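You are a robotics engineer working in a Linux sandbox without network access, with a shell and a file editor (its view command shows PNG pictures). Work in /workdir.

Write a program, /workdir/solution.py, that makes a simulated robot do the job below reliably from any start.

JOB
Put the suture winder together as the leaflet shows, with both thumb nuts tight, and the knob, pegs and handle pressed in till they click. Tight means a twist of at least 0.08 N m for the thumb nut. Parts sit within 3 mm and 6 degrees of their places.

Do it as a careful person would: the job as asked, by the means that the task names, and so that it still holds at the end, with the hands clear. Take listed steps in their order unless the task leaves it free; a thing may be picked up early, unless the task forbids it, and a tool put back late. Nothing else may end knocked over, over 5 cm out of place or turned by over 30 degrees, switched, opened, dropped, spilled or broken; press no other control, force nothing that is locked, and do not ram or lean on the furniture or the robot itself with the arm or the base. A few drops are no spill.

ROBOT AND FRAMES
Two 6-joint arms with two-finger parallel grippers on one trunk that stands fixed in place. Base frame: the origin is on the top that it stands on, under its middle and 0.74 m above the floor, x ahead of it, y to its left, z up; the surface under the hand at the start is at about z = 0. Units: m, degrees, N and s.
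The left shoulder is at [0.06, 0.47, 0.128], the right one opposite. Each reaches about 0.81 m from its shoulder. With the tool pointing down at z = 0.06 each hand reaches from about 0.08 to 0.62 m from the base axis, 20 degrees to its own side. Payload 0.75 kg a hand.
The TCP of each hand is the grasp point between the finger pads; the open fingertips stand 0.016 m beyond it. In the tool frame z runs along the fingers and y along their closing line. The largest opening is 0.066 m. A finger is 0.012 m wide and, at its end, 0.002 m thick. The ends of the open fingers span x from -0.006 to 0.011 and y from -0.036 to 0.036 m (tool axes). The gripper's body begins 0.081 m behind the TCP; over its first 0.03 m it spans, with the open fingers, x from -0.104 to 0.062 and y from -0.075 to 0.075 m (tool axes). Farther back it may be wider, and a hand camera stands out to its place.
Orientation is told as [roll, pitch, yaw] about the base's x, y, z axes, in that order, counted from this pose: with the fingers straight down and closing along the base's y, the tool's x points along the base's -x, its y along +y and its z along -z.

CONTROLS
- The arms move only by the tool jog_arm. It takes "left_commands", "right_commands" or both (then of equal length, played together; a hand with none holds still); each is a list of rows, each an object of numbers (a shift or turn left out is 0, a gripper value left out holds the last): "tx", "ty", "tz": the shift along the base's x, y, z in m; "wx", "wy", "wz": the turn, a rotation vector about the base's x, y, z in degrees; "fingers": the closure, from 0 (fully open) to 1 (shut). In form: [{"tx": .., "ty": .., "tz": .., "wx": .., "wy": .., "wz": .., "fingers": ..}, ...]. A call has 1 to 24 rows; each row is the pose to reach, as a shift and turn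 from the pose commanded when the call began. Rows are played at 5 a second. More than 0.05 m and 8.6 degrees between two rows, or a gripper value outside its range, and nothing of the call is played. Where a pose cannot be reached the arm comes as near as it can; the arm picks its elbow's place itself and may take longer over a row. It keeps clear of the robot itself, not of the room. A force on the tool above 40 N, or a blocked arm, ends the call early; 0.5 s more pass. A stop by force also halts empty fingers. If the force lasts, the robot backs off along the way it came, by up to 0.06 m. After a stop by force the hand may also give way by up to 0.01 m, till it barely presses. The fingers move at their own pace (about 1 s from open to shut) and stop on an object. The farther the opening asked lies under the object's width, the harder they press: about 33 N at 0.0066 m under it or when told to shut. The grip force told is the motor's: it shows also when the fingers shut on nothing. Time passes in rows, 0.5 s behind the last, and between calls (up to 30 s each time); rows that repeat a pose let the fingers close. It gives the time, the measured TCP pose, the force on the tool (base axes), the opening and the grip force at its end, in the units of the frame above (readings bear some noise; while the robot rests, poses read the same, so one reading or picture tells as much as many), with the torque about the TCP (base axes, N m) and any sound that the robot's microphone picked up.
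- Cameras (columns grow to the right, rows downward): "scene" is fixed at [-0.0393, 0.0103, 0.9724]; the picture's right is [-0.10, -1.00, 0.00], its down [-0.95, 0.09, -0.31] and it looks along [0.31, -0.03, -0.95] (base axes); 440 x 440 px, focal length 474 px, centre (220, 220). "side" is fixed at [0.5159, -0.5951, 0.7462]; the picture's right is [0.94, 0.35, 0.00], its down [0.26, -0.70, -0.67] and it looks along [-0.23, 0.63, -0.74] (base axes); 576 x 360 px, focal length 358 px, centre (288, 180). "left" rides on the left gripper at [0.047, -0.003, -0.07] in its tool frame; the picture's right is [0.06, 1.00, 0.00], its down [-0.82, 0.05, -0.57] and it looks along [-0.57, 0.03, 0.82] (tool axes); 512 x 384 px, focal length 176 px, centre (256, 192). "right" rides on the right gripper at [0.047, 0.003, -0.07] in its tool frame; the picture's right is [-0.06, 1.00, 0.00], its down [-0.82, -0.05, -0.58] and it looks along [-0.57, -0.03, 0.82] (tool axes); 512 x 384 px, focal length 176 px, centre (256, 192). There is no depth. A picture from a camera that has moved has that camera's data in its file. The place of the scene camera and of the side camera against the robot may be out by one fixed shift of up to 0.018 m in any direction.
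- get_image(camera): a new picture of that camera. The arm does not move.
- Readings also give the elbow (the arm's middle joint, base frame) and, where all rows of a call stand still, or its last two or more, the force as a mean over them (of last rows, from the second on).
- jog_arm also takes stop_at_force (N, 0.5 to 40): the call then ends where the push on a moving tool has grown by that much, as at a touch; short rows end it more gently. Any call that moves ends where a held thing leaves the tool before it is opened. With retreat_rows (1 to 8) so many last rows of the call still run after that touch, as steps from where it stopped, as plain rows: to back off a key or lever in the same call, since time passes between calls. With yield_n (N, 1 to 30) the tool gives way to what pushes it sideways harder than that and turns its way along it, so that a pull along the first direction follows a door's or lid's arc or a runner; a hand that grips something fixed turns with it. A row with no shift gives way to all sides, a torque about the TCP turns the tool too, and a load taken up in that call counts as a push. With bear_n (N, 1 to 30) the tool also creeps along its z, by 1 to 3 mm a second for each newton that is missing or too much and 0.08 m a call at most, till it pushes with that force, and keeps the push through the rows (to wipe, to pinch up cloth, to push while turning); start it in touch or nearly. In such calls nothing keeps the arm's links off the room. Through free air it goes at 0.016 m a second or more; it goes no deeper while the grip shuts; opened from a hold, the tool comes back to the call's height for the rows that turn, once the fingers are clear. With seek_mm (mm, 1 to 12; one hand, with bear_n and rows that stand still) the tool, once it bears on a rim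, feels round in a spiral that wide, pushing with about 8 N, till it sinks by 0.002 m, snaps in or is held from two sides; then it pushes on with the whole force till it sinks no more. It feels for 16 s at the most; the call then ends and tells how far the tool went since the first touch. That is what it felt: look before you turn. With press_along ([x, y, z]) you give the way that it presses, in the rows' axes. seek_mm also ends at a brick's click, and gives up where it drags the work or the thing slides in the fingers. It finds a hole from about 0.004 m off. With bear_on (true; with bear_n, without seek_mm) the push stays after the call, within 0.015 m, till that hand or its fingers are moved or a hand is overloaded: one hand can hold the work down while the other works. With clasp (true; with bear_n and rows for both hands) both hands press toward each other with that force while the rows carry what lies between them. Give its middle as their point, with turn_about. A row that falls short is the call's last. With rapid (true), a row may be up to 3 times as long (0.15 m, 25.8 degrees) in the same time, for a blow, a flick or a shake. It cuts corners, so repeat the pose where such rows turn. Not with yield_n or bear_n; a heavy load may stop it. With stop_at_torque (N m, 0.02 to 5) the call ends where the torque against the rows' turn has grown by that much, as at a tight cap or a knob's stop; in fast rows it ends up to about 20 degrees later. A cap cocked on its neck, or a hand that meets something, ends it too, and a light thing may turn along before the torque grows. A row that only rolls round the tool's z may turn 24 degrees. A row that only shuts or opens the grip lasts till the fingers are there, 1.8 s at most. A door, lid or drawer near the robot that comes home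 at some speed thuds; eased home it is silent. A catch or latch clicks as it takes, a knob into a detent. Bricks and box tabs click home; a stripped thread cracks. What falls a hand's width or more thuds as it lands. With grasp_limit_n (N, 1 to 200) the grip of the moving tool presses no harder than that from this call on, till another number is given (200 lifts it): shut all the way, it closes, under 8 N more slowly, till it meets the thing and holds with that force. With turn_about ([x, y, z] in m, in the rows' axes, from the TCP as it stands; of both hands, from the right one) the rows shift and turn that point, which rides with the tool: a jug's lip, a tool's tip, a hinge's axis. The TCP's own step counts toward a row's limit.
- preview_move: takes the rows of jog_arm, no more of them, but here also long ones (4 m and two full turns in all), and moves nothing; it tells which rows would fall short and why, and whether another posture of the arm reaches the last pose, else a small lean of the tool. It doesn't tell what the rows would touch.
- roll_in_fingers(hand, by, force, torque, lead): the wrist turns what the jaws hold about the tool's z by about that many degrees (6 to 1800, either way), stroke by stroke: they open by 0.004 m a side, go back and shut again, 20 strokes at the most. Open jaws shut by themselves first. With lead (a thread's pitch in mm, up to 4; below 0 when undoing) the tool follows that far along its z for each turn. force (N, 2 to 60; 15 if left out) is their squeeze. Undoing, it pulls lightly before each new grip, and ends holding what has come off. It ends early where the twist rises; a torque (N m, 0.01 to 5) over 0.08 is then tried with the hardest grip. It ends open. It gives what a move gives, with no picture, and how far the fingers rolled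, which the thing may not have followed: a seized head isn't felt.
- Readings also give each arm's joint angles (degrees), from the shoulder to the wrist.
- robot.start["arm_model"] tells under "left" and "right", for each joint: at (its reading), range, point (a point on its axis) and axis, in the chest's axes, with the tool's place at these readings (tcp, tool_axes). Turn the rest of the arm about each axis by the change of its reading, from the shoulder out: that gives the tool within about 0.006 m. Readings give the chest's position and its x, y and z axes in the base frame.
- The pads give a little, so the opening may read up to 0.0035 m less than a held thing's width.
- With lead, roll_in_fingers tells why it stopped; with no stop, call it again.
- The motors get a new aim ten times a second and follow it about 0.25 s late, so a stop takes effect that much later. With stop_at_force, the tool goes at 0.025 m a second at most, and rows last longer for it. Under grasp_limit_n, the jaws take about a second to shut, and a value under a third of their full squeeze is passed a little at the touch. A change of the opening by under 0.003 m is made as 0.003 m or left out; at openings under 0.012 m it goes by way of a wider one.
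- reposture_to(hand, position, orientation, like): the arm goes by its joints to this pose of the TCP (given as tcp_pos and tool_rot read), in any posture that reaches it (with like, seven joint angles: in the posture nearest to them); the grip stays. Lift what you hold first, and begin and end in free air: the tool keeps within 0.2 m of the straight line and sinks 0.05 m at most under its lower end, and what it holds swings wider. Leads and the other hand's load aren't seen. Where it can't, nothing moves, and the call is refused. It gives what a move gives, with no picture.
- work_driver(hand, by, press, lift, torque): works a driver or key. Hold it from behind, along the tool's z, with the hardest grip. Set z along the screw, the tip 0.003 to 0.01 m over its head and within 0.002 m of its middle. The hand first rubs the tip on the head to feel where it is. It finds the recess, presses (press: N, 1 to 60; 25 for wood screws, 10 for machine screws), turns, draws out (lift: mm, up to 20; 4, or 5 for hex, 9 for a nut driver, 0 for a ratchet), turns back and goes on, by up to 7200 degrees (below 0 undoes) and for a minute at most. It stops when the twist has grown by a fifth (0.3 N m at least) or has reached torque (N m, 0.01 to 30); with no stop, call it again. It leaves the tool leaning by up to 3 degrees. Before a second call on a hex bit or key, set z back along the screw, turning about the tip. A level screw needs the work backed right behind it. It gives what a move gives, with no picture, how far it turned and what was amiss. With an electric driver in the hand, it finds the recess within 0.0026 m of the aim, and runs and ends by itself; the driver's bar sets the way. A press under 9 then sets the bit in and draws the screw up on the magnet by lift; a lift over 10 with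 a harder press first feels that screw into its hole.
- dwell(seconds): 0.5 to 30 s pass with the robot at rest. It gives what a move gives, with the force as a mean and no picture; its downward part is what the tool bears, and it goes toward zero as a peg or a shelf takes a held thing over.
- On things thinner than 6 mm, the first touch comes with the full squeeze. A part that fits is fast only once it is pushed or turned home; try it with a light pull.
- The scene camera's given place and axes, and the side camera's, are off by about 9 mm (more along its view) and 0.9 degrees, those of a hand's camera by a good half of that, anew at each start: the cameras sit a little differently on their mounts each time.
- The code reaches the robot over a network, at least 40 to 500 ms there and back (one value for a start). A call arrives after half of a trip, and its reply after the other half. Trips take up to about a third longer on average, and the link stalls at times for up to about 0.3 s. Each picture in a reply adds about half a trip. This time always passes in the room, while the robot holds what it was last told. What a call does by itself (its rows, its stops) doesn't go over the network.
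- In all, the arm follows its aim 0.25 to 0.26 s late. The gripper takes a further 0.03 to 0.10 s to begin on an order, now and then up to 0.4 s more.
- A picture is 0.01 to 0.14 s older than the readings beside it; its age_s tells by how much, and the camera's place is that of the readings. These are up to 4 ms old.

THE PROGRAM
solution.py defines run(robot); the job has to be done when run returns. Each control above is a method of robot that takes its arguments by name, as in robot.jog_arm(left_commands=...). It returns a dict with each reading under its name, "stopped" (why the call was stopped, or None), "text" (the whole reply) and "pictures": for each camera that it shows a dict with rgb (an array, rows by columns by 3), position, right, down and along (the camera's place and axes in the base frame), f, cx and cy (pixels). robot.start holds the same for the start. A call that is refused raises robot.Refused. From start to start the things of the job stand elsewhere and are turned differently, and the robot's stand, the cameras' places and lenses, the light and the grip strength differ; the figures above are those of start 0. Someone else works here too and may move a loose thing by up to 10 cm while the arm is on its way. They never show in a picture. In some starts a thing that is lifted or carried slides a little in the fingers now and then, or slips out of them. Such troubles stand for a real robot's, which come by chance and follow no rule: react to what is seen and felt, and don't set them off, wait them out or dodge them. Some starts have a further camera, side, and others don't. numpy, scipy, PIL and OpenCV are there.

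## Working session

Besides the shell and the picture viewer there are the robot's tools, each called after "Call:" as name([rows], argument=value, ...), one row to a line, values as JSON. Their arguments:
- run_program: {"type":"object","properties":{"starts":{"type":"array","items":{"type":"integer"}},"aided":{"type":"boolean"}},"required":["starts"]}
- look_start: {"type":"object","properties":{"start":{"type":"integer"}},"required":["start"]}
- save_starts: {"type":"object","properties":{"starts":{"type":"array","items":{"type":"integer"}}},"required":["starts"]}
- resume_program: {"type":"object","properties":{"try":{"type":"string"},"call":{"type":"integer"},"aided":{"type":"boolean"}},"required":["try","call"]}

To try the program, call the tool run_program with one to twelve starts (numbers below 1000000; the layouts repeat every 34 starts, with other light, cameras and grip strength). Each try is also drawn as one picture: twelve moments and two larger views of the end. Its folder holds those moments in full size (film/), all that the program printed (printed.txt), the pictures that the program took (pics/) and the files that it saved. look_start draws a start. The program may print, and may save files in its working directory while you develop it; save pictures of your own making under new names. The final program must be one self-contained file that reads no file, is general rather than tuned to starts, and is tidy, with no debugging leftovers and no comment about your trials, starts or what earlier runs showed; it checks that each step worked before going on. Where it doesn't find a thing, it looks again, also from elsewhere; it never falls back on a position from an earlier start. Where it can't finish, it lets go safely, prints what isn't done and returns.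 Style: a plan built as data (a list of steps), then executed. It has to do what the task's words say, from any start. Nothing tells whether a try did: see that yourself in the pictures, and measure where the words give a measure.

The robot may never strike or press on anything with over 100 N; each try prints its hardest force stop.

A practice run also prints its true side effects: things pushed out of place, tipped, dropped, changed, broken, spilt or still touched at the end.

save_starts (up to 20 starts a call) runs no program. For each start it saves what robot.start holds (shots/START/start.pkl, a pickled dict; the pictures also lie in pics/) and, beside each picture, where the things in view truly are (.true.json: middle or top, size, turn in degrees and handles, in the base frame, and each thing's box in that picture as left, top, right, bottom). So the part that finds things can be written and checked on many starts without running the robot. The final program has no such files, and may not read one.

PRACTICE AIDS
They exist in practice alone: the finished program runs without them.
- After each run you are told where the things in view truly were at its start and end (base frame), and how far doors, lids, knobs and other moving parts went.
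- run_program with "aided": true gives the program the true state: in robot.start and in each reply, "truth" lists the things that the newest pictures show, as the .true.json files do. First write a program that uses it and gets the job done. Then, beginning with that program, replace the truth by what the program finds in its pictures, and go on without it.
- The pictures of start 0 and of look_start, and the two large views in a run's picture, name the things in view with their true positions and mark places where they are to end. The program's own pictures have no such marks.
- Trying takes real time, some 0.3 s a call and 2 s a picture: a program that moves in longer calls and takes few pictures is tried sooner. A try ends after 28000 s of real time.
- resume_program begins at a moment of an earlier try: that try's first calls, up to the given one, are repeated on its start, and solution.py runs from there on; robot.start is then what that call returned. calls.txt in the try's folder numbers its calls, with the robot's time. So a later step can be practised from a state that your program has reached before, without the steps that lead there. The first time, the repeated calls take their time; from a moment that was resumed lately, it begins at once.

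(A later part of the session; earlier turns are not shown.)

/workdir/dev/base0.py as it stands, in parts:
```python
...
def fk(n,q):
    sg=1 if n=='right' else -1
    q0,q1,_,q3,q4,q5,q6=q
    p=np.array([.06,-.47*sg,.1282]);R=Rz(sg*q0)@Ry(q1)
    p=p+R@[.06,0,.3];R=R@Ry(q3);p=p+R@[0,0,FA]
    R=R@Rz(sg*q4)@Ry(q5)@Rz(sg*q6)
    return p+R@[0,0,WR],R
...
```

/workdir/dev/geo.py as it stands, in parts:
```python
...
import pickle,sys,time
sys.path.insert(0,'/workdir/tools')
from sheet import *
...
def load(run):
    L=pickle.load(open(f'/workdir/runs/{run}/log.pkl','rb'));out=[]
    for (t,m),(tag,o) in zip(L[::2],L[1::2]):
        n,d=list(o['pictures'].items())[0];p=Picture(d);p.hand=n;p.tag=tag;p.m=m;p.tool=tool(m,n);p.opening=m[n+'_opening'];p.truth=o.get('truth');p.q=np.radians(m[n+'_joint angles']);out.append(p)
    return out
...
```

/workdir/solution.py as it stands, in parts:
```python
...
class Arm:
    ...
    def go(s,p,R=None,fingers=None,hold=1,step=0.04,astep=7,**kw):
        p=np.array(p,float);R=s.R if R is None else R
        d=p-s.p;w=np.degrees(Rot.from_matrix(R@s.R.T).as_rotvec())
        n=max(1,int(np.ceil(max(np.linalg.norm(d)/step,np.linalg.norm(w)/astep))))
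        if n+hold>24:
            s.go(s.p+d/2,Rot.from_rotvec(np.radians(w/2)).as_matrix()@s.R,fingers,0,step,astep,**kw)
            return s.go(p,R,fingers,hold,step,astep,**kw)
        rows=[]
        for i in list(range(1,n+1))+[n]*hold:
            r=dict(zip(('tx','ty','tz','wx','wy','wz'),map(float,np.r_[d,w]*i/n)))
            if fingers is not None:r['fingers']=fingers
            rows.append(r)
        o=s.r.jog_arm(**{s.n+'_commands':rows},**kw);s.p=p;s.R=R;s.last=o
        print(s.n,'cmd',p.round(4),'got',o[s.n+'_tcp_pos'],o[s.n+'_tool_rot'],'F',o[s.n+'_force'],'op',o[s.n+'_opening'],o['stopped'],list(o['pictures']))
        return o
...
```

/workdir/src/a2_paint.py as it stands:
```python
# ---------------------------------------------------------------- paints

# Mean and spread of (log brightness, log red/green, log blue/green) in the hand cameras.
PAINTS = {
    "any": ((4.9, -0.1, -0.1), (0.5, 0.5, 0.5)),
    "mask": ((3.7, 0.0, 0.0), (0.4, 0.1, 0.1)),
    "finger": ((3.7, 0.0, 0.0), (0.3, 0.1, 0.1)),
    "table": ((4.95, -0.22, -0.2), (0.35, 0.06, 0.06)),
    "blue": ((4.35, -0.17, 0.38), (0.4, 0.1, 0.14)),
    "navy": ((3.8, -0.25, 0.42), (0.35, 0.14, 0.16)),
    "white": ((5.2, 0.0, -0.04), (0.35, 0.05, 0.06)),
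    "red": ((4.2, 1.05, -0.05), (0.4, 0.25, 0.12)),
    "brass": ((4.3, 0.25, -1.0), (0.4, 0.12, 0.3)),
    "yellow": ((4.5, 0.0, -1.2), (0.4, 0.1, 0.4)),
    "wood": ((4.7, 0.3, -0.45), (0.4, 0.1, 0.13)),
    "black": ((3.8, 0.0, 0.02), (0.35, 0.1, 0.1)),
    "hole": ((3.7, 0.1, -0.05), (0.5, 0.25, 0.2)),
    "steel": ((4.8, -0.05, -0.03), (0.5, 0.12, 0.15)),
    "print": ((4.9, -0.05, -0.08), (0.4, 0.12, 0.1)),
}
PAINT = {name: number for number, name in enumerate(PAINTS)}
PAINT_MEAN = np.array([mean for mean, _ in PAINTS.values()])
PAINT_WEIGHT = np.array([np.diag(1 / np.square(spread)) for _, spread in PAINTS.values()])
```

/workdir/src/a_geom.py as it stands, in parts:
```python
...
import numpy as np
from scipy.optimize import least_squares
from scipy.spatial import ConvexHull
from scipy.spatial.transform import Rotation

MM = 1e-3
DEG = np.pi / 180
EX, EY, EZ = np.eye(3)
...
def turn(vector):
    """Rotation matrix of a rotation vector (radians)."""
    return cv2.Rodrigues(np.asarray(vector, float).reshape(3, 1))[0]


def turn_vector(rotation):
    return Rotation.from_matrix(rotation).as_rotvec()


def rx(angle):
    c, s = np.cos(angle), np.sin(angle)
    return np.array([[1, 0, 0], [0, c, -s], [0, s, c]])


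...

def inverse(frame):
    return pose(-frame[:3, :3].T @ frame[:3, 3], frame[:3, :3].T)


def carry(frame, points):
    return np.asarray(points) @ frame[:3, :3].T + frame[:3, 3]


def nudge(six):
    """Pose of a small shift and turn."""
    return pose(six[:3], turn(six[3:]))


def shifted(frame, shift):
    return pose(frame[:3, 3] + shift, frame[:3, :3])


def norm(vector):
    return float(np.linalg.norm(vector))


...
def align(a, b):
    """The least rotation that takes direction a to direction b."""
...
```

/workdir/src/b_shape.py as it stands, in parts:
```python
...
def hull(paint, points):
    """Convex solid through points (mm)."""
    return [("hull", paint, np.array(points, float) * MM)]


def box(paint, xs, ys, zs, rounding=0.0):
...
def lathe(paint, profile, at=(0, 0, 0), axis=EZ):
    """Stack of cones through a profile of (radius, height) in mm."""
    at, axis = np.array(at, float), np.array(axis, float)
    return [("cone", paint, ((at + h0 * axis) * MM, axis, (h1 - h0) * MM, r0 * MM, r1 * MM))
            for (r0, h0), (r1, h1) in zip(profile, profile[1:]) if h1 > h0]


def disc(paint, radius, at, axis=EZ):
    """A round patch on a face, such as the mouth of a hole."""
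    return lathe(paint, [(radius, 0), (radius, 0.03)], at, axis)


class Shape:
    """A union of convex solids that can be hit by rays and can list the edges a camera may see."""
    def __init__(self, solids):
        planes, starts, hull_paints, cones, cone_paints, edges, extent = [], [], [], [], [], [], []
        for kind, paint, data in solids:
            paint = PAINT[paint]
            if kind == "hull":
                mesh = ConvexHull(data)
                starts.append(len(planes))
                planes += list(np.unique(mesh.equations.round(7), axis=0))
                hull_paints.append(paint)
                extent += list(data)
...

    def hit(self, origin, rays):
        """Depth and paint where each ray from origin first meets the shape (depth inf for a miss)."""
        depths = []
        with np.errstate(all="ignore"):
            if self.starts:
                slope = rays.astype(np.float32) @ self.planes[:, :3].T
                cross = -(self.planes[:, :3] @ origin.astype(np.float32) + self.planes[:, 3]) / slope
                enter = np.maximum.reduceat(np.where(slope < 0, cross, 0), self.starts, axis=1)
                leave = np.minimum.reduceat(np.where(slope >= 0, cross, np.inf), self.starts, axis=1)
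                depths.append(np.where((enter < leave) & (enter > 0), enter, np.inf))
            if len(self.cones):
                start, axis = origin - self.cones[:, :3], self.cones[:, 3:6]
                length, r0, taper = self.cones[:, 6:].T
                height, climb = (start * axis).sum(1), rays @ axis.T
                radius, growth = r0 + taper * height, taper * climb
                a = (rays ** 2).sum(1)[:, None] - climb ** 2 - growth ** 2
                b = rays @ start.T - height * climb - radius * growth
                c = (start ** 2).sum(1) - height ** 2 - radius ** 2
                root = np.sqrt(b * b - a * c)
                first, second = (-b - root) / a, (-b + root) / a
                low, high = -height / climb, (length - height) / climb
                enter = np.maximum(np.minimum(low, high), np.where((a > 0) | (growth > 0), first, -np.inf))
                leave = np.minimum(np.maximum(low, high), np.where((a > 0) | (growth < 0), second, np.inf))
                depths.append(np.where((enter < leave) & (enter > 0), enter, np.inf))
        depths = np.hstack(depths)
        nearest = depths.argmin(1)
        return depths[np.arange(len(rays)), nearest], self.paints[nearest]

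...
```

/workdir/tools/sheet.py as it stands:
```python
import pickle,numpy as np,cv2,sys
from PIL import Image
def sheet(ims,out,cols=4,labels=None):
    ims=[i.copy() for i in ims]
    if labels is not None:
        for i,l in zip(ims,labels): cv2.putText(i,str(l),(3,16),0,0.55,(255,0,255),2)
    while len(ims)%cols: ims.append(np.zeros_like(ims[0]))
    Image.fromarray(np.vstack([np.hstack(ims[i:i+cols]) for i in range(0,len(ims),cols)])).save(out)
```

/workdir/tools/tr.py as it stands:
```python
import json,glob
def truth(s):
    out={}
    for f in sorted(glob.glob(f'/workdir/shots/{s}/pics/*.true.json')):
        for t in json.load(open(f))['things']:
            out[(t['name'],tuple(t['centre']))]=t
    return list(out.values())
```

View /workdir/tmp/a.png

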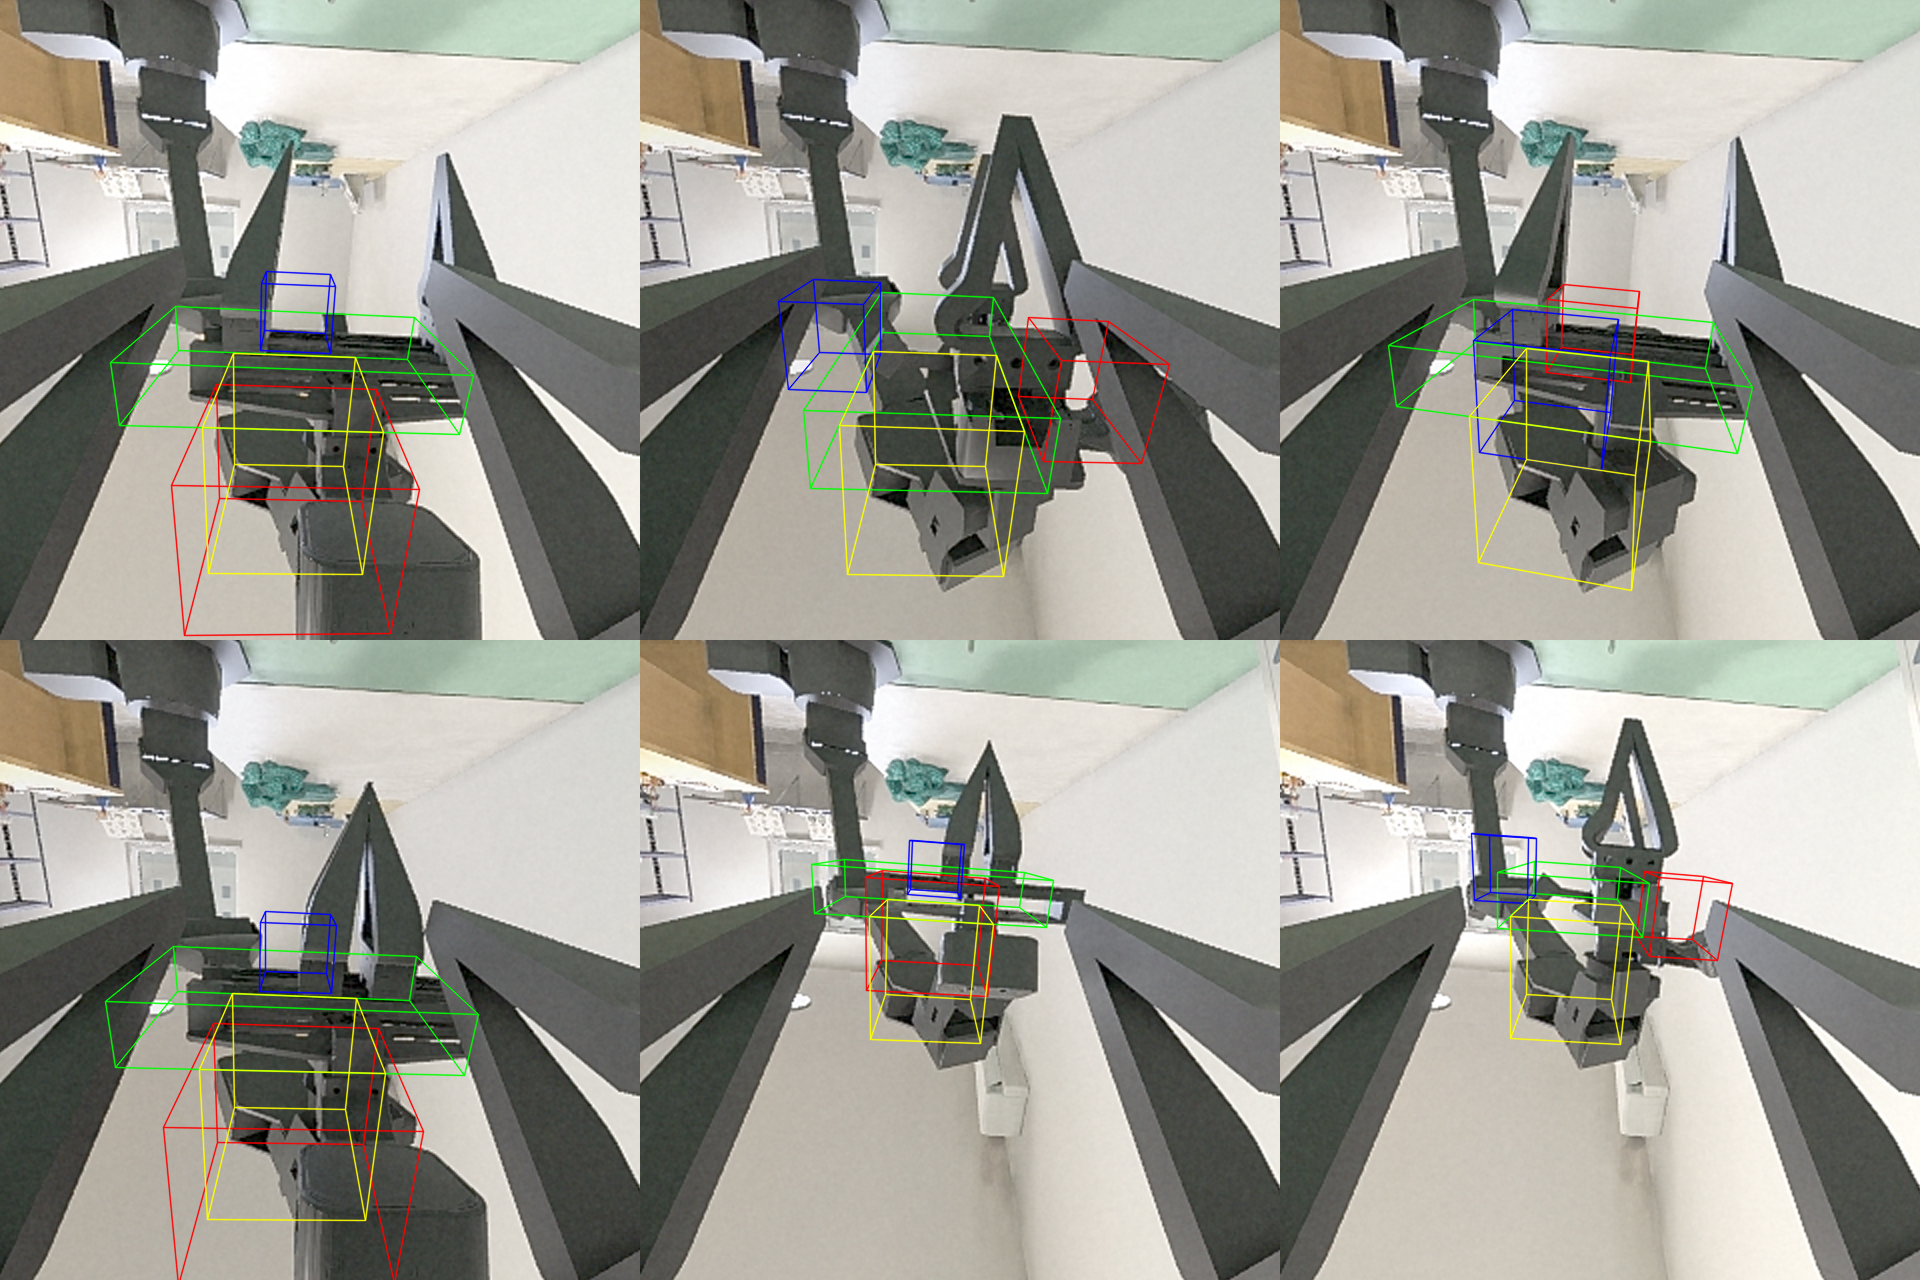

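```bash
cd /workdir; cat tmp/b2.py | head -20; python - <<'E'
import pickle,numpy as np
print({k:round(v,2) for k,v in pickle.load(open('tmp/fing2.pkl','rb')).items()})
exec(open('dev/base0.py').read())
m=0
for s in range(34):
    d=pickle.load(open(f'shots/{s}/start.pkl','rb'))
    for n in('left','right'):
        p,R=fk(n,d[n+'_joint angles']);m=max(m,np.linalg.norm(p-d[n+'_tcp_pos']))
    if s in(0,10,22,5): print(s,d['chest position'],d['pictures']['scene']['position'],d['pictures']['side']['position'],d['left_tcp_pos'],d['right_tcp_pos'])
print(m); print(d.keys()); print({k:v for k,v in d['pictures']['left'].items() if k!='rgb'}); print(d['arm_model']['left'])
ims=[]
import cv2,sys
sys.path.insert(0,'tools');from sheet import *
for s in (10,22,26):
    d=pickle.load(open(f'shots/{s}/start.pkl','rb'))
    ims+=[cv2.resize(d['pictures'][c]['rgb'],(480,360)) for c in('scene','side','left','right')]
sheet(ims,'tmp/a.png',4)
E
```

```text
exec(open('dev/geo.py').read())
A=load('006_start24')
for p in A: p.C=mount24(p)
P=[p for p in A if p.tag=='base'];xs=pickle.load(open('tmp/bx.pkl','rb'))
xs[30]=xs[28].copy()*0
def build(c):
    h=c['h'];s=box('blue',(-c['L'],c['L']),(-c['W'],c['W']),(c['z0'],h),c['rad'])
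    s+=box('white',(c['lx0'],c['lx1']),(c['ly0'],c['ly1']),(h,h+.2))
    for k in '12':
        at=(c['x'+k],c['y'+k],0)
        s+=lathe('brass',[(c['wr'],h),(c['wr'],c['wh'])],at)
        s+=lathe('steel',[(c['sr'],c['wh']),(c['sr'],c['sh'])],at)+lathe('steel',[(c['tr'],c['sh']),(c['tr'],c['th']-1),(c['tr']-1,c['th'])],at)
    at=(c['px'],c['py'],0)
    s+=lathe('navy',[(c['pr'],h),(c['pr'],c['ph'])],at)+disc('white',c['pr'],(c['px'],c['py'],c['ph']))+lathe('steel',[(c['qr'],c['ph']),(c['qr'],c['qh']-1),(c['qr']-1,c['qh'])],at)
    for sg in(-1,1):
        X=[c['cx']+sg*c['ci'],c['cx']+sg*c['co']]
        s+=hull('navy',[(x,c['cy']+t*y,z) for x in X for t in(-1,1) for y,z in((c['cw'],h),(c['cw'],c['cs']),(c['ct'],c['ch']))])
        for x,d in zip(X,(-sg,sg)): s+=disc('hole',c['hr'],(x,c['cy'],c['hz']),EX*d)
        s+=box('black',(c['cx']-c['ci'],c['cx']+c['ci']),sorted((c['cy']+sg*c['ki'],c['cy']+sg*c['ko'])),(h,c['kh']))
    return {**FS,'base':Shape(s),'table':Shape(box('table',(-600,600),(-600,600),(-10,0)))}
{'z': np.float64(17.86), 'a0': np.float64(-2.4), 'a1': np.float64(7.49), 'y0': np.float64(0.16), 't0': np.float64(1.79), 'b0': np.float64(-17.36), 'b1': np.float64(15.88), 'g': np.float64(4.25), 't1': np.float64(20.31), '_l0': np.float64(-1.2), '_l1': np.float64(1.28), '_l2': np.float64(0.2), '_l3': np.float64(-0.43), '_l4': np.float64(-0.2), '_l5': np.float64(-0.08), '_r0': np.float64(-4.95), '_r1': np.float64(2.78), '_r2': np.float64(4.31), '_r3': np.float64(-0.5), '_r4': np.float64(0.54), '_r5': np.float64(-0.06)}
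0 [0.0, 0.0001, 0.1282] [-0.0393  0.0103  0.9724] [ 0.5159 -0.5951  0.7462] [0.3459, 0.2352, 0.2317] [0.2822, -0.0674, 0.2734]
5 [-0.0, 0.0001, 0.128] [ 0.087  -0.1186  1.0569] [-0.4754 -1.0305  1.3021] [0.3245, 0.1429, 0.2305] [0.3208, -0.1503, 0.2308]
10 [0.0001, -0.0001, 0.128] [ 0.3999 -0.2455  1.0721] [1.0835 0.8002 1.3992] [0.3454, 0.0786, 0.2296] [0.3648, -0.2805, 0.2645]
22 [0.0001, 0.0001, 0.1279] [ 0.0669 -0.9328  0.5197] [-0.0719 -0.5552  0.9542] [0.3212, 0.1493, 0.23] [0.3443, -0.082, 0.2291]
0.0012130509256899368
dict_keys(['stopped', 'text', 'time', 'left_tcp_pos', 'left_tool_rot', 'left_force', 'left_ft_torque', 'left_opening', 'left_finger_force', 'left_joint angles', 'left_elbow', 'right_tcp_pos', 'right_tool_rot', 'right_force', 'right_ft_torque', 'right_opening', 'right_finger_force', 'right_joint angles', 'right_elbow', 'chest position', 'chest axes', 'pictures', 'arm_model'])
{'position': array([0.285 , 0.1248, 0.2974]), 'right': array([-0.0592,  0.9982,  0.0098]), 'down': array([0.8209, 0.0431, 0.5696]), 'along': array([ 0.5681,  0.0417, -0.8219]), 'f': 176.0, 'cx': 256.0, 'cy': 192.0, 'age_s': 0.045}
{'at': [51.63, 15.92, 0.0, 68.19, 0.03, 96.52, 51.56], 'range': [[-175.0, 175.0], [-104.0, 70.0], [0.0, 0.0], [2.0, 178.0], [-175.0, 175.0], [-105.0, 126.0], [-175.0, 175.0]], 'point': [[0.06, 0.47, -0.048], [0.06, 0.47, 0.0], [0.06, 0.47, 0.0], [0.1466, 0.3606, 0.2722], [0.2701, 0.2046, 0.2927], [0.3319, 0.1266, 0.303], [0.3311, 0.1275, 0.1983]], 'axis': [[0.0, 0.0, -1.0], [0.784, 0.6207, 0.0], [0.0, 0.0, 0.0], [0.784, 0.6207, 0.0], [-0.6175, 0.7799, -0.1027], [0.7841, 0.6207, -0.0004], [0.0072, -0.0083, 0.9999]], 'slides': [False, False, False, False, False, False, False], 'tcp': [0.3305, 0.1283, 0.1033], 'tool_axes': [[-1.0, 0.0005, 0.0064], [0.0005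, 1.0, 0.0083], [-0.0064, 0.0083, -0.9999]]}
```

View /workdir/tmp/a.png

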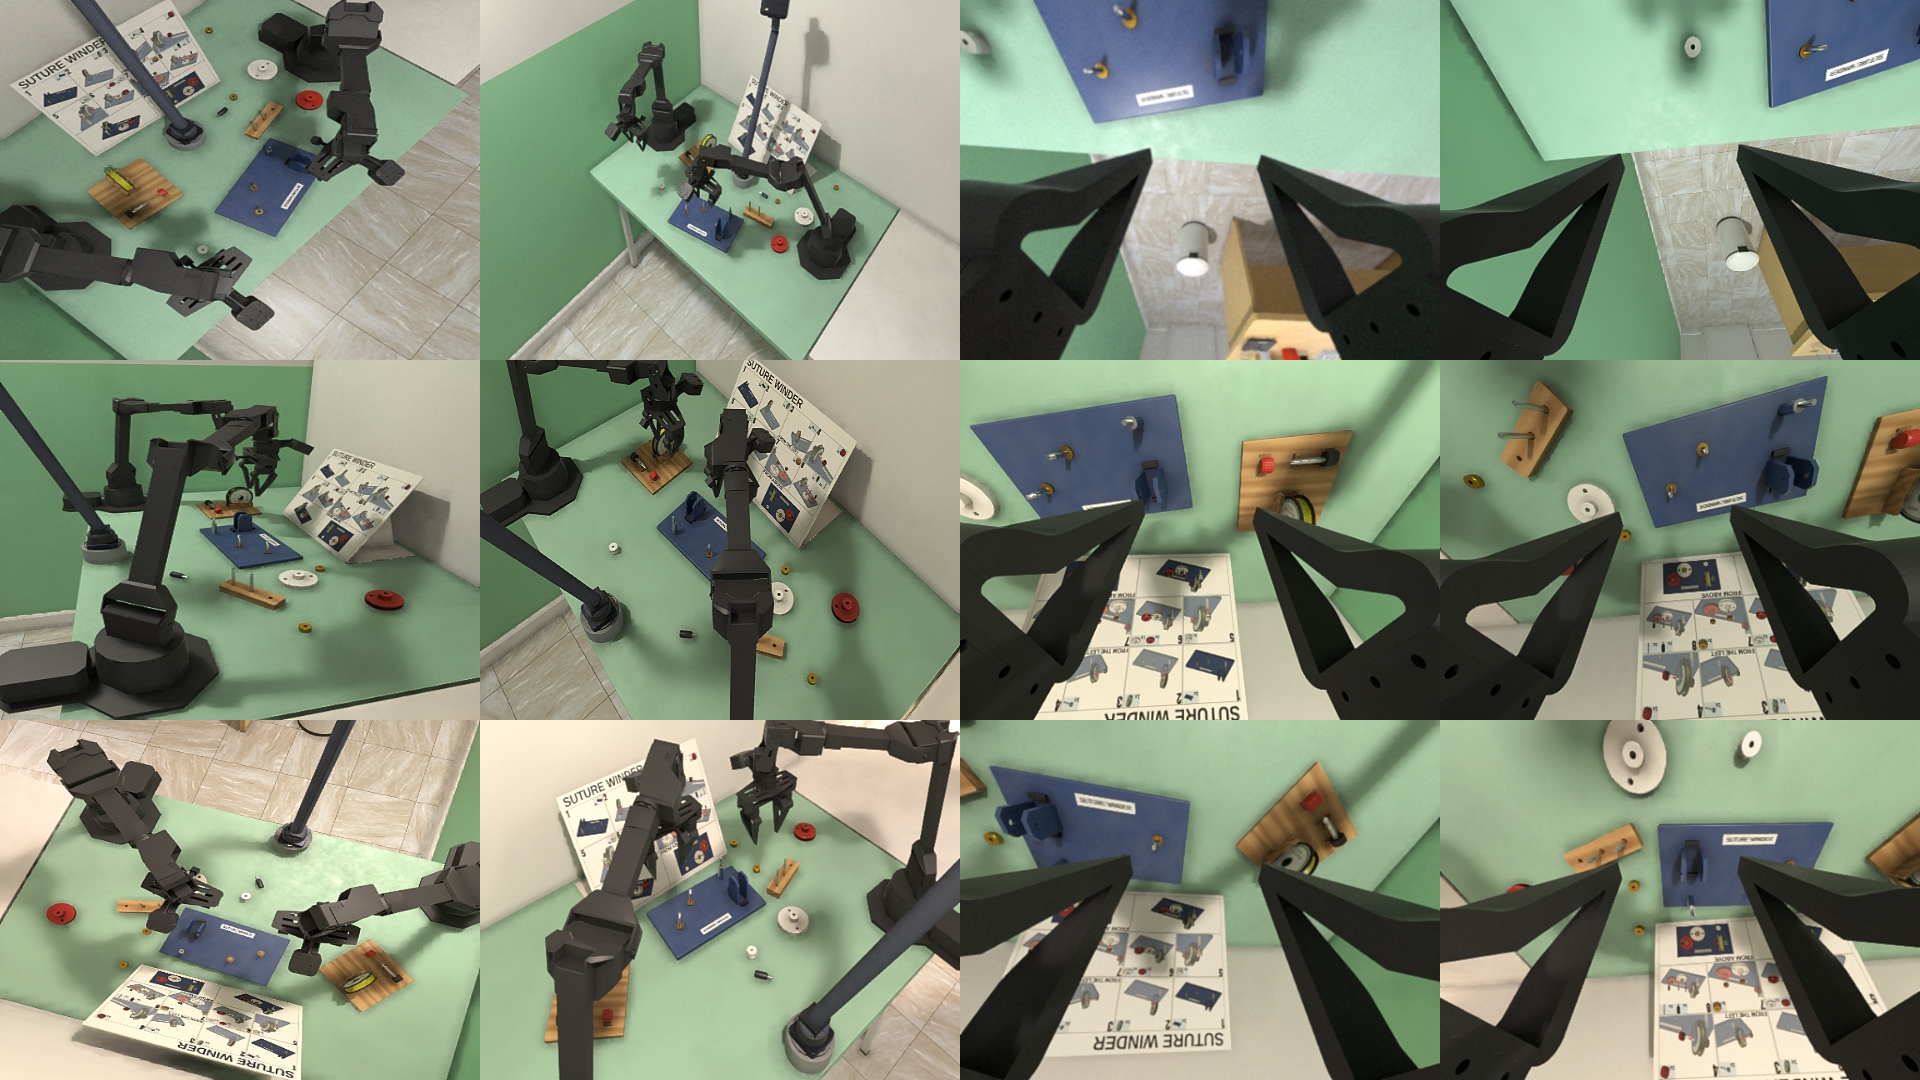

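```bash
cd /workdir; python - <<'E'
import re
s=open('src/a_geom.py').read()
old=s[s.index('def rx(angle)'):s.index('def inverse(frame)')]
new='''def about(axis, angle):
    """Rotation matrices about a coordinate axis (0, 1 or 2), for one angle or an array of them."""
    out = np.zeros(np.shape(angle) + (3, 3))
    i, j = (axis + 1) % 3, (axis + 2) % 3
    out[..., axis, axis] = 1
    out[..., i, i] = out[..., j, j] = np.cos(angle)
    out[..., j, i] = np.sin(angle)
    out[..., i, j] = -np.sin(angle)
    return out


def rx(angle):
    return about(0, angle)


def ry(angle):
    return about(1, angle)


def rz(angle):
    return about(2, angle)


def pose(position=(0, 0, 0), rotation=np.eye(3)):
    out = np.zeros(np.broadcast_shapes(np.shape(position)[:-1], np.shape(rotation)[:-2]) + (4, 4))
    out[..., :3, :3], out[..., :3, 3], out[..., 3, 3] = rotation, position, 1
    return out


def at_mm(x, y, z, rotation=np.eye(3)):
    return pose(np.array([x, y, z]) * MM, rotation)


'''
s=s.replace(old,new)
s=s.replace('''    return np.asarray(points) @ frame[:3, :3].T + frame[:3, 3]
''','''    if frame.ndim > 2:
        return points @ frame[..., :3, :3].swapaxes(-1, -2) + frame[..., None, :3, 3]
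    return np.asarray(points) @ frame[:3, :3].T + frame[:3, 3]
''')
s=s.replace('''def nudge(six):
    """Pose of a small shift and turn."""
    return pose(six[:3], turn(six[3:]))
''','''def nudged(frame, six):
    """The frame shifted by six[:3] and turned about its own origin by six[3:]."""
    return pose(frame[:3, 3] + six[:3], turn(six[3:]) @ frame[:3, :3])


def difference(frame, reference):
    """The shift and turn that nudge reference into frame."""
    return np.r_[frame[:3, 3] - reference[:3, 3], turn_vector(frame[:3, :3] @ reference[:3, :3].T)]
''')
s=s.replace('''    return pose(frame[:3, 3] + shift, frame[:3, :3])''','''    return pose(frame[..., :3, 3] + shift, frame[..., :3, :3])''')
s=s.replace('from scipy.optimize import least_squares\nfrom scipy.spatial import ConvexHull','from scipy.spatial import ConvexHull, cKDTree')
open('src/a_geom.py','w').write(s)
s=open('src/b_shape.py').read()
s=s.replace('''        planes, starts, hull_paints''','''        self.solids = solids
        planes, starts, hull_paints''')
s=s.replace('''    def hit(self''','''    def skin(self, spacing):
        """Points on the solids' faces, about `spacing` apart, and the paint of each."""
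        points, paints = [], []
        for kind, paint, data in self.solids:
            if kind == "hull":
                found = []
                for a, b, c in data[ConvexHull(data).simplices]:
                    count = int(max(norm(a - b), norm(b - c), norm(c - a)) / spacing) + 2
                    u, v = np.mgrid[:count, :count].reshape(2, -1, 1) / (count - 1)
                    found.append((a + u * (b - a) + v * (c - a))[(u + v)[:, 0] < 1.001])
            else:
                foot, axis, length, r0, r1 = data
                corners, found = np.array([(0, 0), (r0, 0), (r1, length), (0, length)]), []
                for a, b in zip(corners, corners[1:]):
                    for radius, height in np.linspace(a, b, int(norm(b - a) / spacing) + 2):
                        angles = np.linspace(0, 2 * np.pi, int(2 * np.pi * radius / spacing) + 2)
                        ring = rz(angles) @ [radius, 0, height]
                        found.append(foot + ring @ align(EZ, axis).T)
            points.append(np.vstack(found))
            paints += [PAINT[paint]] * len(points[-1])
        points = np.vstack(points)
        distinct = np.unique((points / (0.75 * spacing)).round(), axis=0, return_index=True)[1]
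        return points[distinct], np.array(paints)[distinct]

    def hit(self''')
open('src/b_shape.py','w').write(s)
E
cat >> dev/geo.py <<'E'
def nudge(six): return pose(six[:3], turn(six[3:]))
E
cat > src/d_parts.py <<'E'


# ---------------------------------------------------------------- what the things look like (mm)

PLATE_TOP = 14.2
STUDS = ((30.3, -35.1), (92.85, 11.75))
POST = (-88.0, -58.3)
CHEEKS = (-88.0, 25.0, 67.0)
CHEEK_FACE = 18.6
BLOCK_HOLES = (-45.0, 0.0, 45.0)
PEG_CIRCLE, HANDLE_CIRCLE = 29.0, 26.0


def base_solids():
    x, y, z = CHEEKS
    solids = box("blue", (-145, 145), (-82.5, 82.5), (0, PLATE_TOP), 3)
    solids += box("white", (-35.1, 55.5), (49.9, 66.2), (PLATE_TOP, PLATE_TOP + 0.2))
    for stud in STUDS:
        solids += lathe("brass", [(9, PLATE_TOP), (9, 18)], (*stud, 0))
        solids += lathe("steel", [(3.95, 18), (3.95, 45.6), (3, 45.6), (3, 56.7), (2, 57.7)], (*stud, 0))
    solids += lathe("navy", [(7, PLATE_TOP), (7, 52)], (*POST, 0)) + disc("white", 7, (*POST, 52))
    solids += lathe("steel", [(2.9, 52), (2.9, 77), (1.9, 78)], (*POST, 0))
    for side in (-1, 1):
        faces = (x + side * 12.45, x + side * CHEEK_FACE)
        solids += hull("navy", [(face, y + end * half, height) for face in faces for end in (-1, 1)
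                                for half, height in ((20, PLATE_TOP), (20, 70), (11, 80))])
        solids += disc("hole", 4.4, (faces[0], y, z), -side * EX) + disc("hole", 4.4, (faces[1], y, z), side * EX)
        solids += box("black", (x - 12.45, x + 12.45), sorted((y + side * 25.5, y + side * 32.8)), (PLATE_TOP, 23.2))
    return solids


def rest_solids():
    solids = box("wood", (-85, 85), (-85, 85), (0, 9.8), 1.5)
    for side in (-1, 1):
        solids += box("wood", sorted((side * 12.8, side * 20.2)), (0, 80), (9.8, 33.8))
    return solids


def block_solids():
    corners = [(sx * x, sy * y, z) for x, y in ((67.5, 17), (66.6, 19.1), (64.5, 20))
               for sx in (-1, 1) for sy in (-1, 1) for z in (0, 18)]
    return hull("wood", corners) + [solid for x in BLOCK_HOLES for solid in disc("hole", 4.3, (x, 0, 18))]


def reel_solids():
    solids = lathe("yellow", [(38.6, 3), (38.6, 18)])
    for side in (-1, 1):
        middle, axis = np.array([0, 0, 10.5]), side * EZ
        solids += lathe("black", [(43.6, 7.5), (44.4, 8.3), (44.4, 9.65), (43.6, 10.45)], middle, axis)
        solids += disc("print", 38.4, middle + 10.45 * axis, axis) + disc("ring", 8.7, middle + 10.48 * axis, axis)
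        solids += disc("hole", 6.4, middle + 10.51 * axis, axis)
    return solids


def bored(radius, height):
    return disc("hole", radius, (0, 0, height)) + disc("hole", radius, (0, 0, 0), -EZ)


def wheel_solids(paint, radius, holes, hole_radius):
    solids = lathe(paint, [(radius - 1, 0), (radius, 1), (radius, 12), (radius - 1, 13), (13, 13), (13, 27), (12, 28)])
    return solids + bored(4.1, 28) + [solid for x in holes for solid in disc("hole", hole_radius, (x, 0, 13))]


# A part's z is its axis: it goes into its place with the end at z = 0 first.
SHAPES = {name: Shape(solids) for name, solids in {
    "table": box("table", (-800, 1000), (-900, 900), (-10, 0)),
    "base": base_solids(),
    "rest": rest_solids(),
    "block": block_solids(),
    "leaflet": hull("white", [(x, y, z) for x in (-210, 210) for y, z in ((-96, 3), (-92, 0), (92, 265), (96, 262))]),
    "reel": reel_solids(),
    "axle": (lathe("steel", [(1.5, 0), (3.9, 3), (3.9, 53)])
             + lathe("black", [(11.3, 53), (12, 53.7), (12, 68.3), (11.3, 69)])),
    "knob": lathe("red", [(11.3, 0), (12, 0.7), (12, 15.7), (9.7, 18)]) + disc("hole", 4.2, (0, 0, 0), -EZ),
    "roller": (lathe("white", [(11.5, 0), (12, 0.5), (12, 6.5), (10, 10), (12, 13.5), (12, 19.5), (11.5, 20)])
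               + bored(3.25, 20)),
    "winding wheel": wheel_solids("white", 41, (-PEG_CIRCLE, PEG_CIRCLE), 3.75),
    "crank wheel": wheel_solids("red", 35.5, (HANDLE_CIRCLE,), 3.5) + lathe("black", [(36, 2.5), (36, 10.5)]),
    "nut": lathe("brass", [(10.2, 0), (11, 0.8), (11, 11.2), (10.2, 12)]) + bored(3.1, 12),
    "peg": lathe("steel", [(2.9, 0), (3.5, 0.6), (3.5, 61.4), (2.9, 62)]),
    "handle": (lathe("steel", [(2.4, 0), (3, 0.6), (3, 11.5)])
               + lathe("black", [(6, 11.5), (8, 15.5), (8, 42.5), (6.5, 44)])),
}.items()}


# ---------------------------------------------------------------- the gripper (tool axes)

FULL_OPENING = 0.066
FINGERTIP = np.array([2.5, 0, 17.9]) * MM


def finger_solids(side):
    """One finger, measured from the plane where its tip touches: its sharp end and a mask for the rest."""
    tip = [(x, y, 17.86) for x in (-2.4, 7.5) for y in (0.16, 1.95)]
    waist = [(x, y, -24) for x in (-17.4, 15.9) for y in (4.25, 20.3)]
    root = [(x, y, -22) for x in (-18, 16.4) for y in (3, 21)]
    root += [(x, y, z) for x, z in ((-32, -58), (28, -40), (30, -70)) for y in (6, 26)]
    return hull("finger", np.multiply(tip + waist, (1, side, 1))) + hull("mask", np.multiply(root, (1, side, 1)))


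FINGERS = {side: Shape(finger_solids(side)) for side in (-1, 1)}
E
sed -i 's|^    "print": .*|&\n    "ring": ((4.3, -0.6, -0.35), (0.4, 0.2, 0.15)),|' src/a2_paint.py
cat > src/e_kin.py <<'E'


# ---------------------------------------------------------------- the arms' links and joints

SIDES = {"left": 1, "right": -1}
SHOULDERS = {hand: np.array([0.06, 0.47 * side, 0.1282]) for hand, side in SIDES.items()}
UPPER_ARM, FOREARM, WRIST = np.array([0.06, 0, 0.3]), 0.3, 0.2
JOINT_AXES = (2, 1, 1, 2, 1, 2)
LOWEST = np.radians([-150, -85, 24, -150, 14, -165])
HIGHEST = np.radians([150, 68, 160, 150, 121, 165])
TOOL_DOWN = np.diag([-1.0, 1.0, -1.0])


def chain(hand, joints):
    """Points on the six joint axes, the axes, and the tool's pose; joints may be a stack of postures."""
    joints = np.asarray(joints)
    point, rotation = np.broadcast_to(SHOULDERS[hand], joints.shape[:-1] + (3,)), np.eye(3)
    points, axes = [], []
    for k, (axis, link) in enumerate(zip(JOINT_AXES, (0 * EZ, UPPER_ARM, 0 * EZ, FOREARM * EZ, 0 * EZ, WRIST * EZ))):
        rotation = rotation @ about(axis, joints[..., k])
        points.append(point)
        axes.append(rotation[..., axis])
        point = point + rotation @ link
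    return np.stack(points, -2), np.stack(axes, -2), pose(point, rotation)


def forward(hand, joints):
    return chain(hand, joints)[2]


def jacobian(hand, joints, point=None):
    """Velocity of a point that rides with the tool, and the tool's turn, for each joint's turn."""
    points, axes, tool = chain(hand, joints)
    return np.vstack([np.cross(axes, (tool[:3, 3] if point is None else point) - points).T, axes.T])


def backward(hand, tool):
    """The elbow-up posture for a tool pose, or for a stack of them; NaN beyond the arm's reach."""
    wrist = tool[..., :3, 3] - WRIST * tool[..., :3, 2] - SHOULDERS[hand]
    upper, bend = norm(UPPER_ARM), np.arctan2(UPPER_ARM[0], UPPER_ARM[2])
    span = np.linalg.norm(wrist, axis=-1)
    waist = np.arctan2(wrist[..., 1], wrist[..., 0])
    with np.errstate(invalid="ignore"):
        shoulder = (np.arccos(wrist[..., 2] / span) - bend
                    - np.arccos((upper ** 2 + span ** 2 - FOREARM ** 2) / (2 * upper * span)))
        elbow = np.pi + bend - np.arccos((upper ** 2 + FOREARM ** 2 - span ** 2) / (2 * upper * FOREARM))
    left = (rz(waist) @ ry(shoulder + elbow)).swapaxes(-1, -2) @ tool[..., :3, :3]
    return np.stack([waist, shoulder, elbow, np.arctan2(left[..., 1, 2], left[..., 0, 2]),
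                     np.arccos(left[..., 2, 2].clip(-1, 1)), np.arctan2(left[..., 2, 1], -left[..., 2, 0])], -1)


def leeway(joints):
    """How far (radians) a posture is from the nearest joint limit; negative if it can't be taken."""
    return np.nan_to_num(np.minimum(joints - LOWEST, HIGHEST - joints).min(-1), nan=-1)


def filled(radius, xs, ys, zs):
    """Balls (x, y, z, radius in m) that fill a box given in mm."""
    spans = [np.linspace(low + 0.7 * radius, high - 0.7 * radius, max(1, round((high - low) / radius)))
             for low, high in (xs, ys, zs)]
    return np.array([(*middle, radius) for middle in itertools.product(*spans)]) * MM


def finger_balls():
    tip = Shape(finger_solids(1)[:1]).skin(3.5 * MM)[0]
    tip = tip[(tip[:, 2] > 0) | (np.arange(len(tip)) % 3 == 0)]
    return np.vstack([np.c_[tip, (FINGERTIP[2] - tip[:, 2]) / 20], filled(12, (-26, 26), (5, 25), (-81, -28))])


FINGER_BALLS = finger_balls()
BODY_BALLS = np.vstack([filled(20, (-26, 26), (-78, 78), (-118, -77)), filled(20, (-108, -30), (-28, 28), (-135, -77)),
                        filled(16, (30, 66), (-18, 18), (-95, -55)), filled(32, (-40, 40), (-36, 36), (-215, -111))])


def hand_balls(opening):
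    finger = FINGER_BALLS + [0, opening / 2, 0, 0]
    return np.vstack([finger, finger * [1, -1, 1, 1], BODY_BALLS])


def arm_balls(hand, joints, in_hand):
    """Middles and radii of balls that cover the arm and the given balls (tool axes) in its hand."""
    points, _, tool = chain(hand, joints)
    shares = np.linspace(0, 1, 9)[:, None]
    shoulder, elbow, wrist = (points[..., k:k + 1, :] for k in (1, 2, 4))
    links = [shoulder + shares[3:] * (elbow - shoulder), elbow + shares[1:] * (wrist - elbow)]
    middles = np.concatenate([carry(tool, in_hand[:, :3])] + links, -2)
    return middles, np.r_[in_hand[:, 3], np.full(6, 0.06), np.full(8, 0.045)]


class Obstacles:
    """Surface points of things and, as balls, the fixtures and the other arm."""

    FIXTURES = np.array([(0, 0, z, 0.06 if z < 0.1 else 0.045) for z in np.arange(0.02, 0.8, 0.03)])
    FEET = np.array([(x + dx, y, z, radius) for x, y, _ in SHOULDERS.values()
                     for dx, z, radius in ((0, -0.16, 0.2), (0, 0.06, 0.075), (0, 0.12, 0.075), (-0.14, 0, 0.08))])
    ROOM = 0.71, 0.66

    def __init__(self, points, other_arm=np.zeros((0, 4))):
        self.tree = cKDTree(points)
        self.balls = np.vstack([self.FIXTURES, other_arm])

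    def gaps(self, middles, radii, far=0.03):
        """The least gap, up to `far`, between each set of balls and anything else."""
        near = self.tree.query(middles, distance_upper_bound=radii.max() + far)[0]
        near = np.minimum(near, middles[..., 2])
        near = np.minimum(near, (self.ROOM - abs(middles[..., :2])).min(-1))
        gaps = np.minimum((near - radii).min(-1), far)
        big = radii > 0.011
        for balls, own in ((self.balls, big | (np.arange(len(radii)) % 8 == 0)),
                           (self.FEET, big & (radii < 0.04))):
            apart = np.linalg.norm(middles[..., own, None, :] - balls[:, :3], axis=-1)
            gaps = np.minimum(gaps, (apart - balls[:, 3] - radii[own, None]).min((-1, -2)))
        return gaps
E
cat > dev/lib.py <<'E'
import pickle,sys,time,glob,os
sys.path.insert(0,'/workdir/tools')
from sheet import sheet
from tr import truth
for f in sorted(glob.glob('/workdir/src/*.py'),key=lambda f:os.path.basename(f).replace('a_','a0_')): exec(compile(open(f).read(),f,'exec'))
np.set_printoptions(precision=2,suppress=True,linewidth=200)
E
python - <<'E'
import time;t=time.time()
exec(open('dev/lib.py').read());print(time.time()-t)
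d=pickle.load(open('shots/0/start.pkl','rb'))
for n in SIDES:
    T=pose(d[n+'_tcp_pos'],Rotation.from_euler('xyz',d[n+'_tool_rot'],degrees=True).as_matrix()@TOOL_DOWN)
    q=backward(n,T);print(q/DEG,d[n+'_joint angles'],abs(forward(n,q)-T).max())
print(FINGER_BALLS.shape,BODY_BALLS.shape)
t=time.time()
for k,s in SHAPES.items():
    if k!='table': print(k,len(s.skin(.008 if k=='leaflet' else .003)[0]),end=' ')
print(time.time()-t)
O=Obstacles(carry(at_mm(300,0,0),SHAPES['base'].skin(.003)[0]))
Q=np.tile(backward('left',at_mm(300,50,100,TOOL_DOWN)),(100,1));t=time.time();print(O.gaps(*arm_balls('left',Q,hand_balls(.04)))[:2],time.time()-t)
E
```

```text
0.40254831314086914
[-39.42   2.3   86.53   0.05  91.74 -39.42] [39.4, 2.4, 0.0, 86.4, 0.0, 91.8, 39.3] 2.220446049250313e-16
[ 61.1   24.44  46.72   0.01 109.65  61.1 ] [61.1, 24.5, 0.0, 46.6, 0.0, 109.6, 61.0] 1.1449174941446927e-16
(241, 4) (104, 4)
base 21367 rest 13878 block 2785 leaflet 7079 reel 4655 axle 511 knob 373 roller 553 winding wheel 2732 crank wheel 3012 nut 216 peg 194 handle 327 0.3669748306274414
[0.03 0.03] 1.0569179058074951
```

```bash
cd /workdir; python - <<'E'
s=open('src/e_kin.py').read()
s=s[:s.index('    def __init__(self, points, other_arm')]+'''    def __init__(self, points, other_arm=np.zeros((0, 4))):
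        sparse = points[np.unique((points / 0.008).round() @ [1e6, 1e3, 1], return_index=True)[1]]
        self.fine, self.coarse = (cKDTree(p, balanced_tree=False, compact_nodes=False) for p in (points, sparse))
        self.balls = np.vstack([self.FIXTURES, other_arm])

    def gaps(self, middles, radii, far=0.02):
        """The least gap between each set of balls and anything else; gaps at the fingers count up to `far`."""
        big = radii > 0.011
        near = np.minimum(middles[..., 2], (self.ROOM - abs(middles[..., :2])).min(-1))
        for tree, own in ((self.fine, ~big), (self.coarse, big & (radii < 0.025)), (self.coarse, radii >= 0.025)):
            found = tree.query(middles[..., own, :], distance_upper_bound=radii[own].max() + far)[0]
            near[..., own] = np.minimum(near[..., own], found)
        gaps = np.minimum((near - radii).min(-1), far)
        some = big | (np.arange(len(radii)) % 16 == 0)
        for balls, own in ((self.balls, some), (self.FEET, some & (radii < 0.04))):
            apart = cdist(middles[..., own, :].reshape(-1, 3), balls[:, :3]) - balls[:, 3]
            gaps = np.minimum(gaps, (apart.min(1).reshape(*np.shape(gaps), -1) - radii[own]).min(-1))
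        return gaps
'''
open('src/e_kin.py','w').write(s)
s=open('src/a_geom.py').read()
s=s.replace('from scipy.spatial.transform','from scipy.spatial.distance import cdist\nfrom scipy.spatial.transform')
open('src/a_geom.py','w').write(s)
E
python - <<'E'
exec(open('dev/lib.py').read())
t=time.time();O=Obstacles(carry(at_mm(300,0,0),SHAPES['base'].skin(.003)[0]));print(time.time()-t)
for z in (100,70,50):
    Q=np.tile(backward('left',at_mm(300,50,z,TOOL_DOWN)),(100,1));t=time.time();print(O.gaps(*arm_balls('left',Q,hand_balls(.04)))[:2]*1e3,time.time()-t)
E
cat > dev/exp1.py <<'E'
exec(open('/workdir/dev/lib.py').read())
LOG=[]
def rd(o,n): return pose(o[n+'_tcp_pos'],Rotation.from_euler('xyz',o[n+'_tool_rot'],degrees=True).as_matrix()@TOOL_DOWN)
class A:
    def __init__(s,robot,n): s.r=robot;s.n=n;s.q=backward(n,rd(robot.start,n))
    def rep(s,q):
        T=forward(s.n,q);s.o=s.r.reposture_to(hand=s.n,position=list(map(float,T[:3,3])),orientation=list(map(float,Rotation.from_matrix(T[:3,:3]@TOOL_DOWN).as_euler('xyz',degrees=True))));s.q=q
    def go(s,q,hold=2):
        n=1
        while True:
            Q=np.linspace(s.q,q,n+1);T=forward(s.n,Q);d=np.array([difference(a,b) for a,b in zip(T[1:],T)])
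            if np.linalg.norm(d[:,:3],axis=1).max()<.04 and np.linalg.norm(d[:,3:],axis=1).max()<7*DEG: break
            n+=1
        T=list(T)+[T[-1]]*hold;T0=T[0];T=T[1:]
        while T:
            k=len(T) if len(T)<=16 else 12
            s.o=s.r.jog_arm(**{s.n+'_commands':[dict(zip(('tx','ty','tz','wx','wy','wz'),map(float,difference(t,T0)/[1,1,1,DEG,DEG,DEG]))) for t in T[:k]]})
            if s.o['stopped'] or 'reach' in s.o['text']: print('!!',s.o['stopped'],s.o['text'][:200])
            T0=T[k-1];T=T[k:]
        s.q=q
def run(robot):
    rng=np.random.default_rng(1)
    TR={t['name']:t for t in robot.start['truth']}
    W=lambda t:pose((*t['centre'][:2],0),rz(t['yaw']*DEG))
    b=W(TR['winder base'])
    P=[carry(b,SHAPES['base'].skin(.004)[0]),carry(W(TR['leaflet']),SHAPES['leaflet'].skin(.008)[0])]
    P+=[carry(W(t),Shape(box('any',(-t['size'][0]*500,t['size'][0]*500),(-t['size'][1]*500,t['size'][1]*500),(0,105 if k=='spool rest' else 75))).skin(.008)[0]) for k,t in TR.items() if k in('spool rest','peg block')]
    O=Obstacles(np.vstack(P));H=hand_balls(.066)
    arms={n:A(robot,n) for n in SIDES}
    park={n:backward(n,at_mm(330,430*s,300,TOOL_DOWN)) for n,s in SIDES.items()}
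    for n,a in arms.items(): a.rep(park[n])
    for n,a in arms.items():
        s=SIDES[n]
        for T in (at_mm(300,s*100,200,TOOL_DOWN),at_mm(330,-s*100,200,rz(-s*65*DEG)@ry(-30*DEG)@TOOL_DOWN))[:FRICTION]:
            q0=backward(n,T);a.go(q0);LOG.append(('fr',n,a.q,a.o));d=np.zeros(6)
            for i in range(45):
                d=d*.9+rng.normal(size=6)*DEG*rng.choice([.15,.4,1.2]);a.go(q0+d,hold=int(rng.choice([0,2,5])));LOG.append(('fr',n,a.q,a.o))
                if i%15==14: LOG.append(('fr',n,a.q,robot.dwell(seconds=5)))
        k=0
        while k<VIEWS:
            R=rz(rng.uniform(-np.pi,np.pi))@ry(rng.uniform(0,60)*DEG)@rz(rng.uniform(-np.pi,np.pi))@TOOL_DOWN
            look=R@[-.57,0,.82]
            if look[2]>-.45: continue
            T=pose(b[:3,3]+rng.normal(size=3)*[.05,.05,0]-(look*.5+R@[-.57,0,.82]*.5)*rng.uniform(.2,.33)-R@[.047,0,-.07],R);q=backward(n,T)
            if leeway(q)<.05 or T[2,3]<.10: continue
            if O.gaps(*arm_balls(n,np.linspace(a.q,q,30),H),far=.05).min()<.035: continue
            a.go(q,hold=3);k+=1;LOG.append(('pic',n,a.q,a.o,robot.get_image(camera=n)))
        a.go(backward(n,at_mm(300,s*100,330,TOOL_DOWN)));a.go(park[n])
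    pickle.dump((robot.start,LOG),open('log.pkl','wb'))
E
(cat dev/exp1.py; echo "FRICTION=2;VIEWS=45") > solution.py
```

```text
0.15928173065185547
[20. 20.] 0.037488698959350586
[20. 20.] 0.10319232940673828
[17.94 17.94] 0.1428225040435791
```

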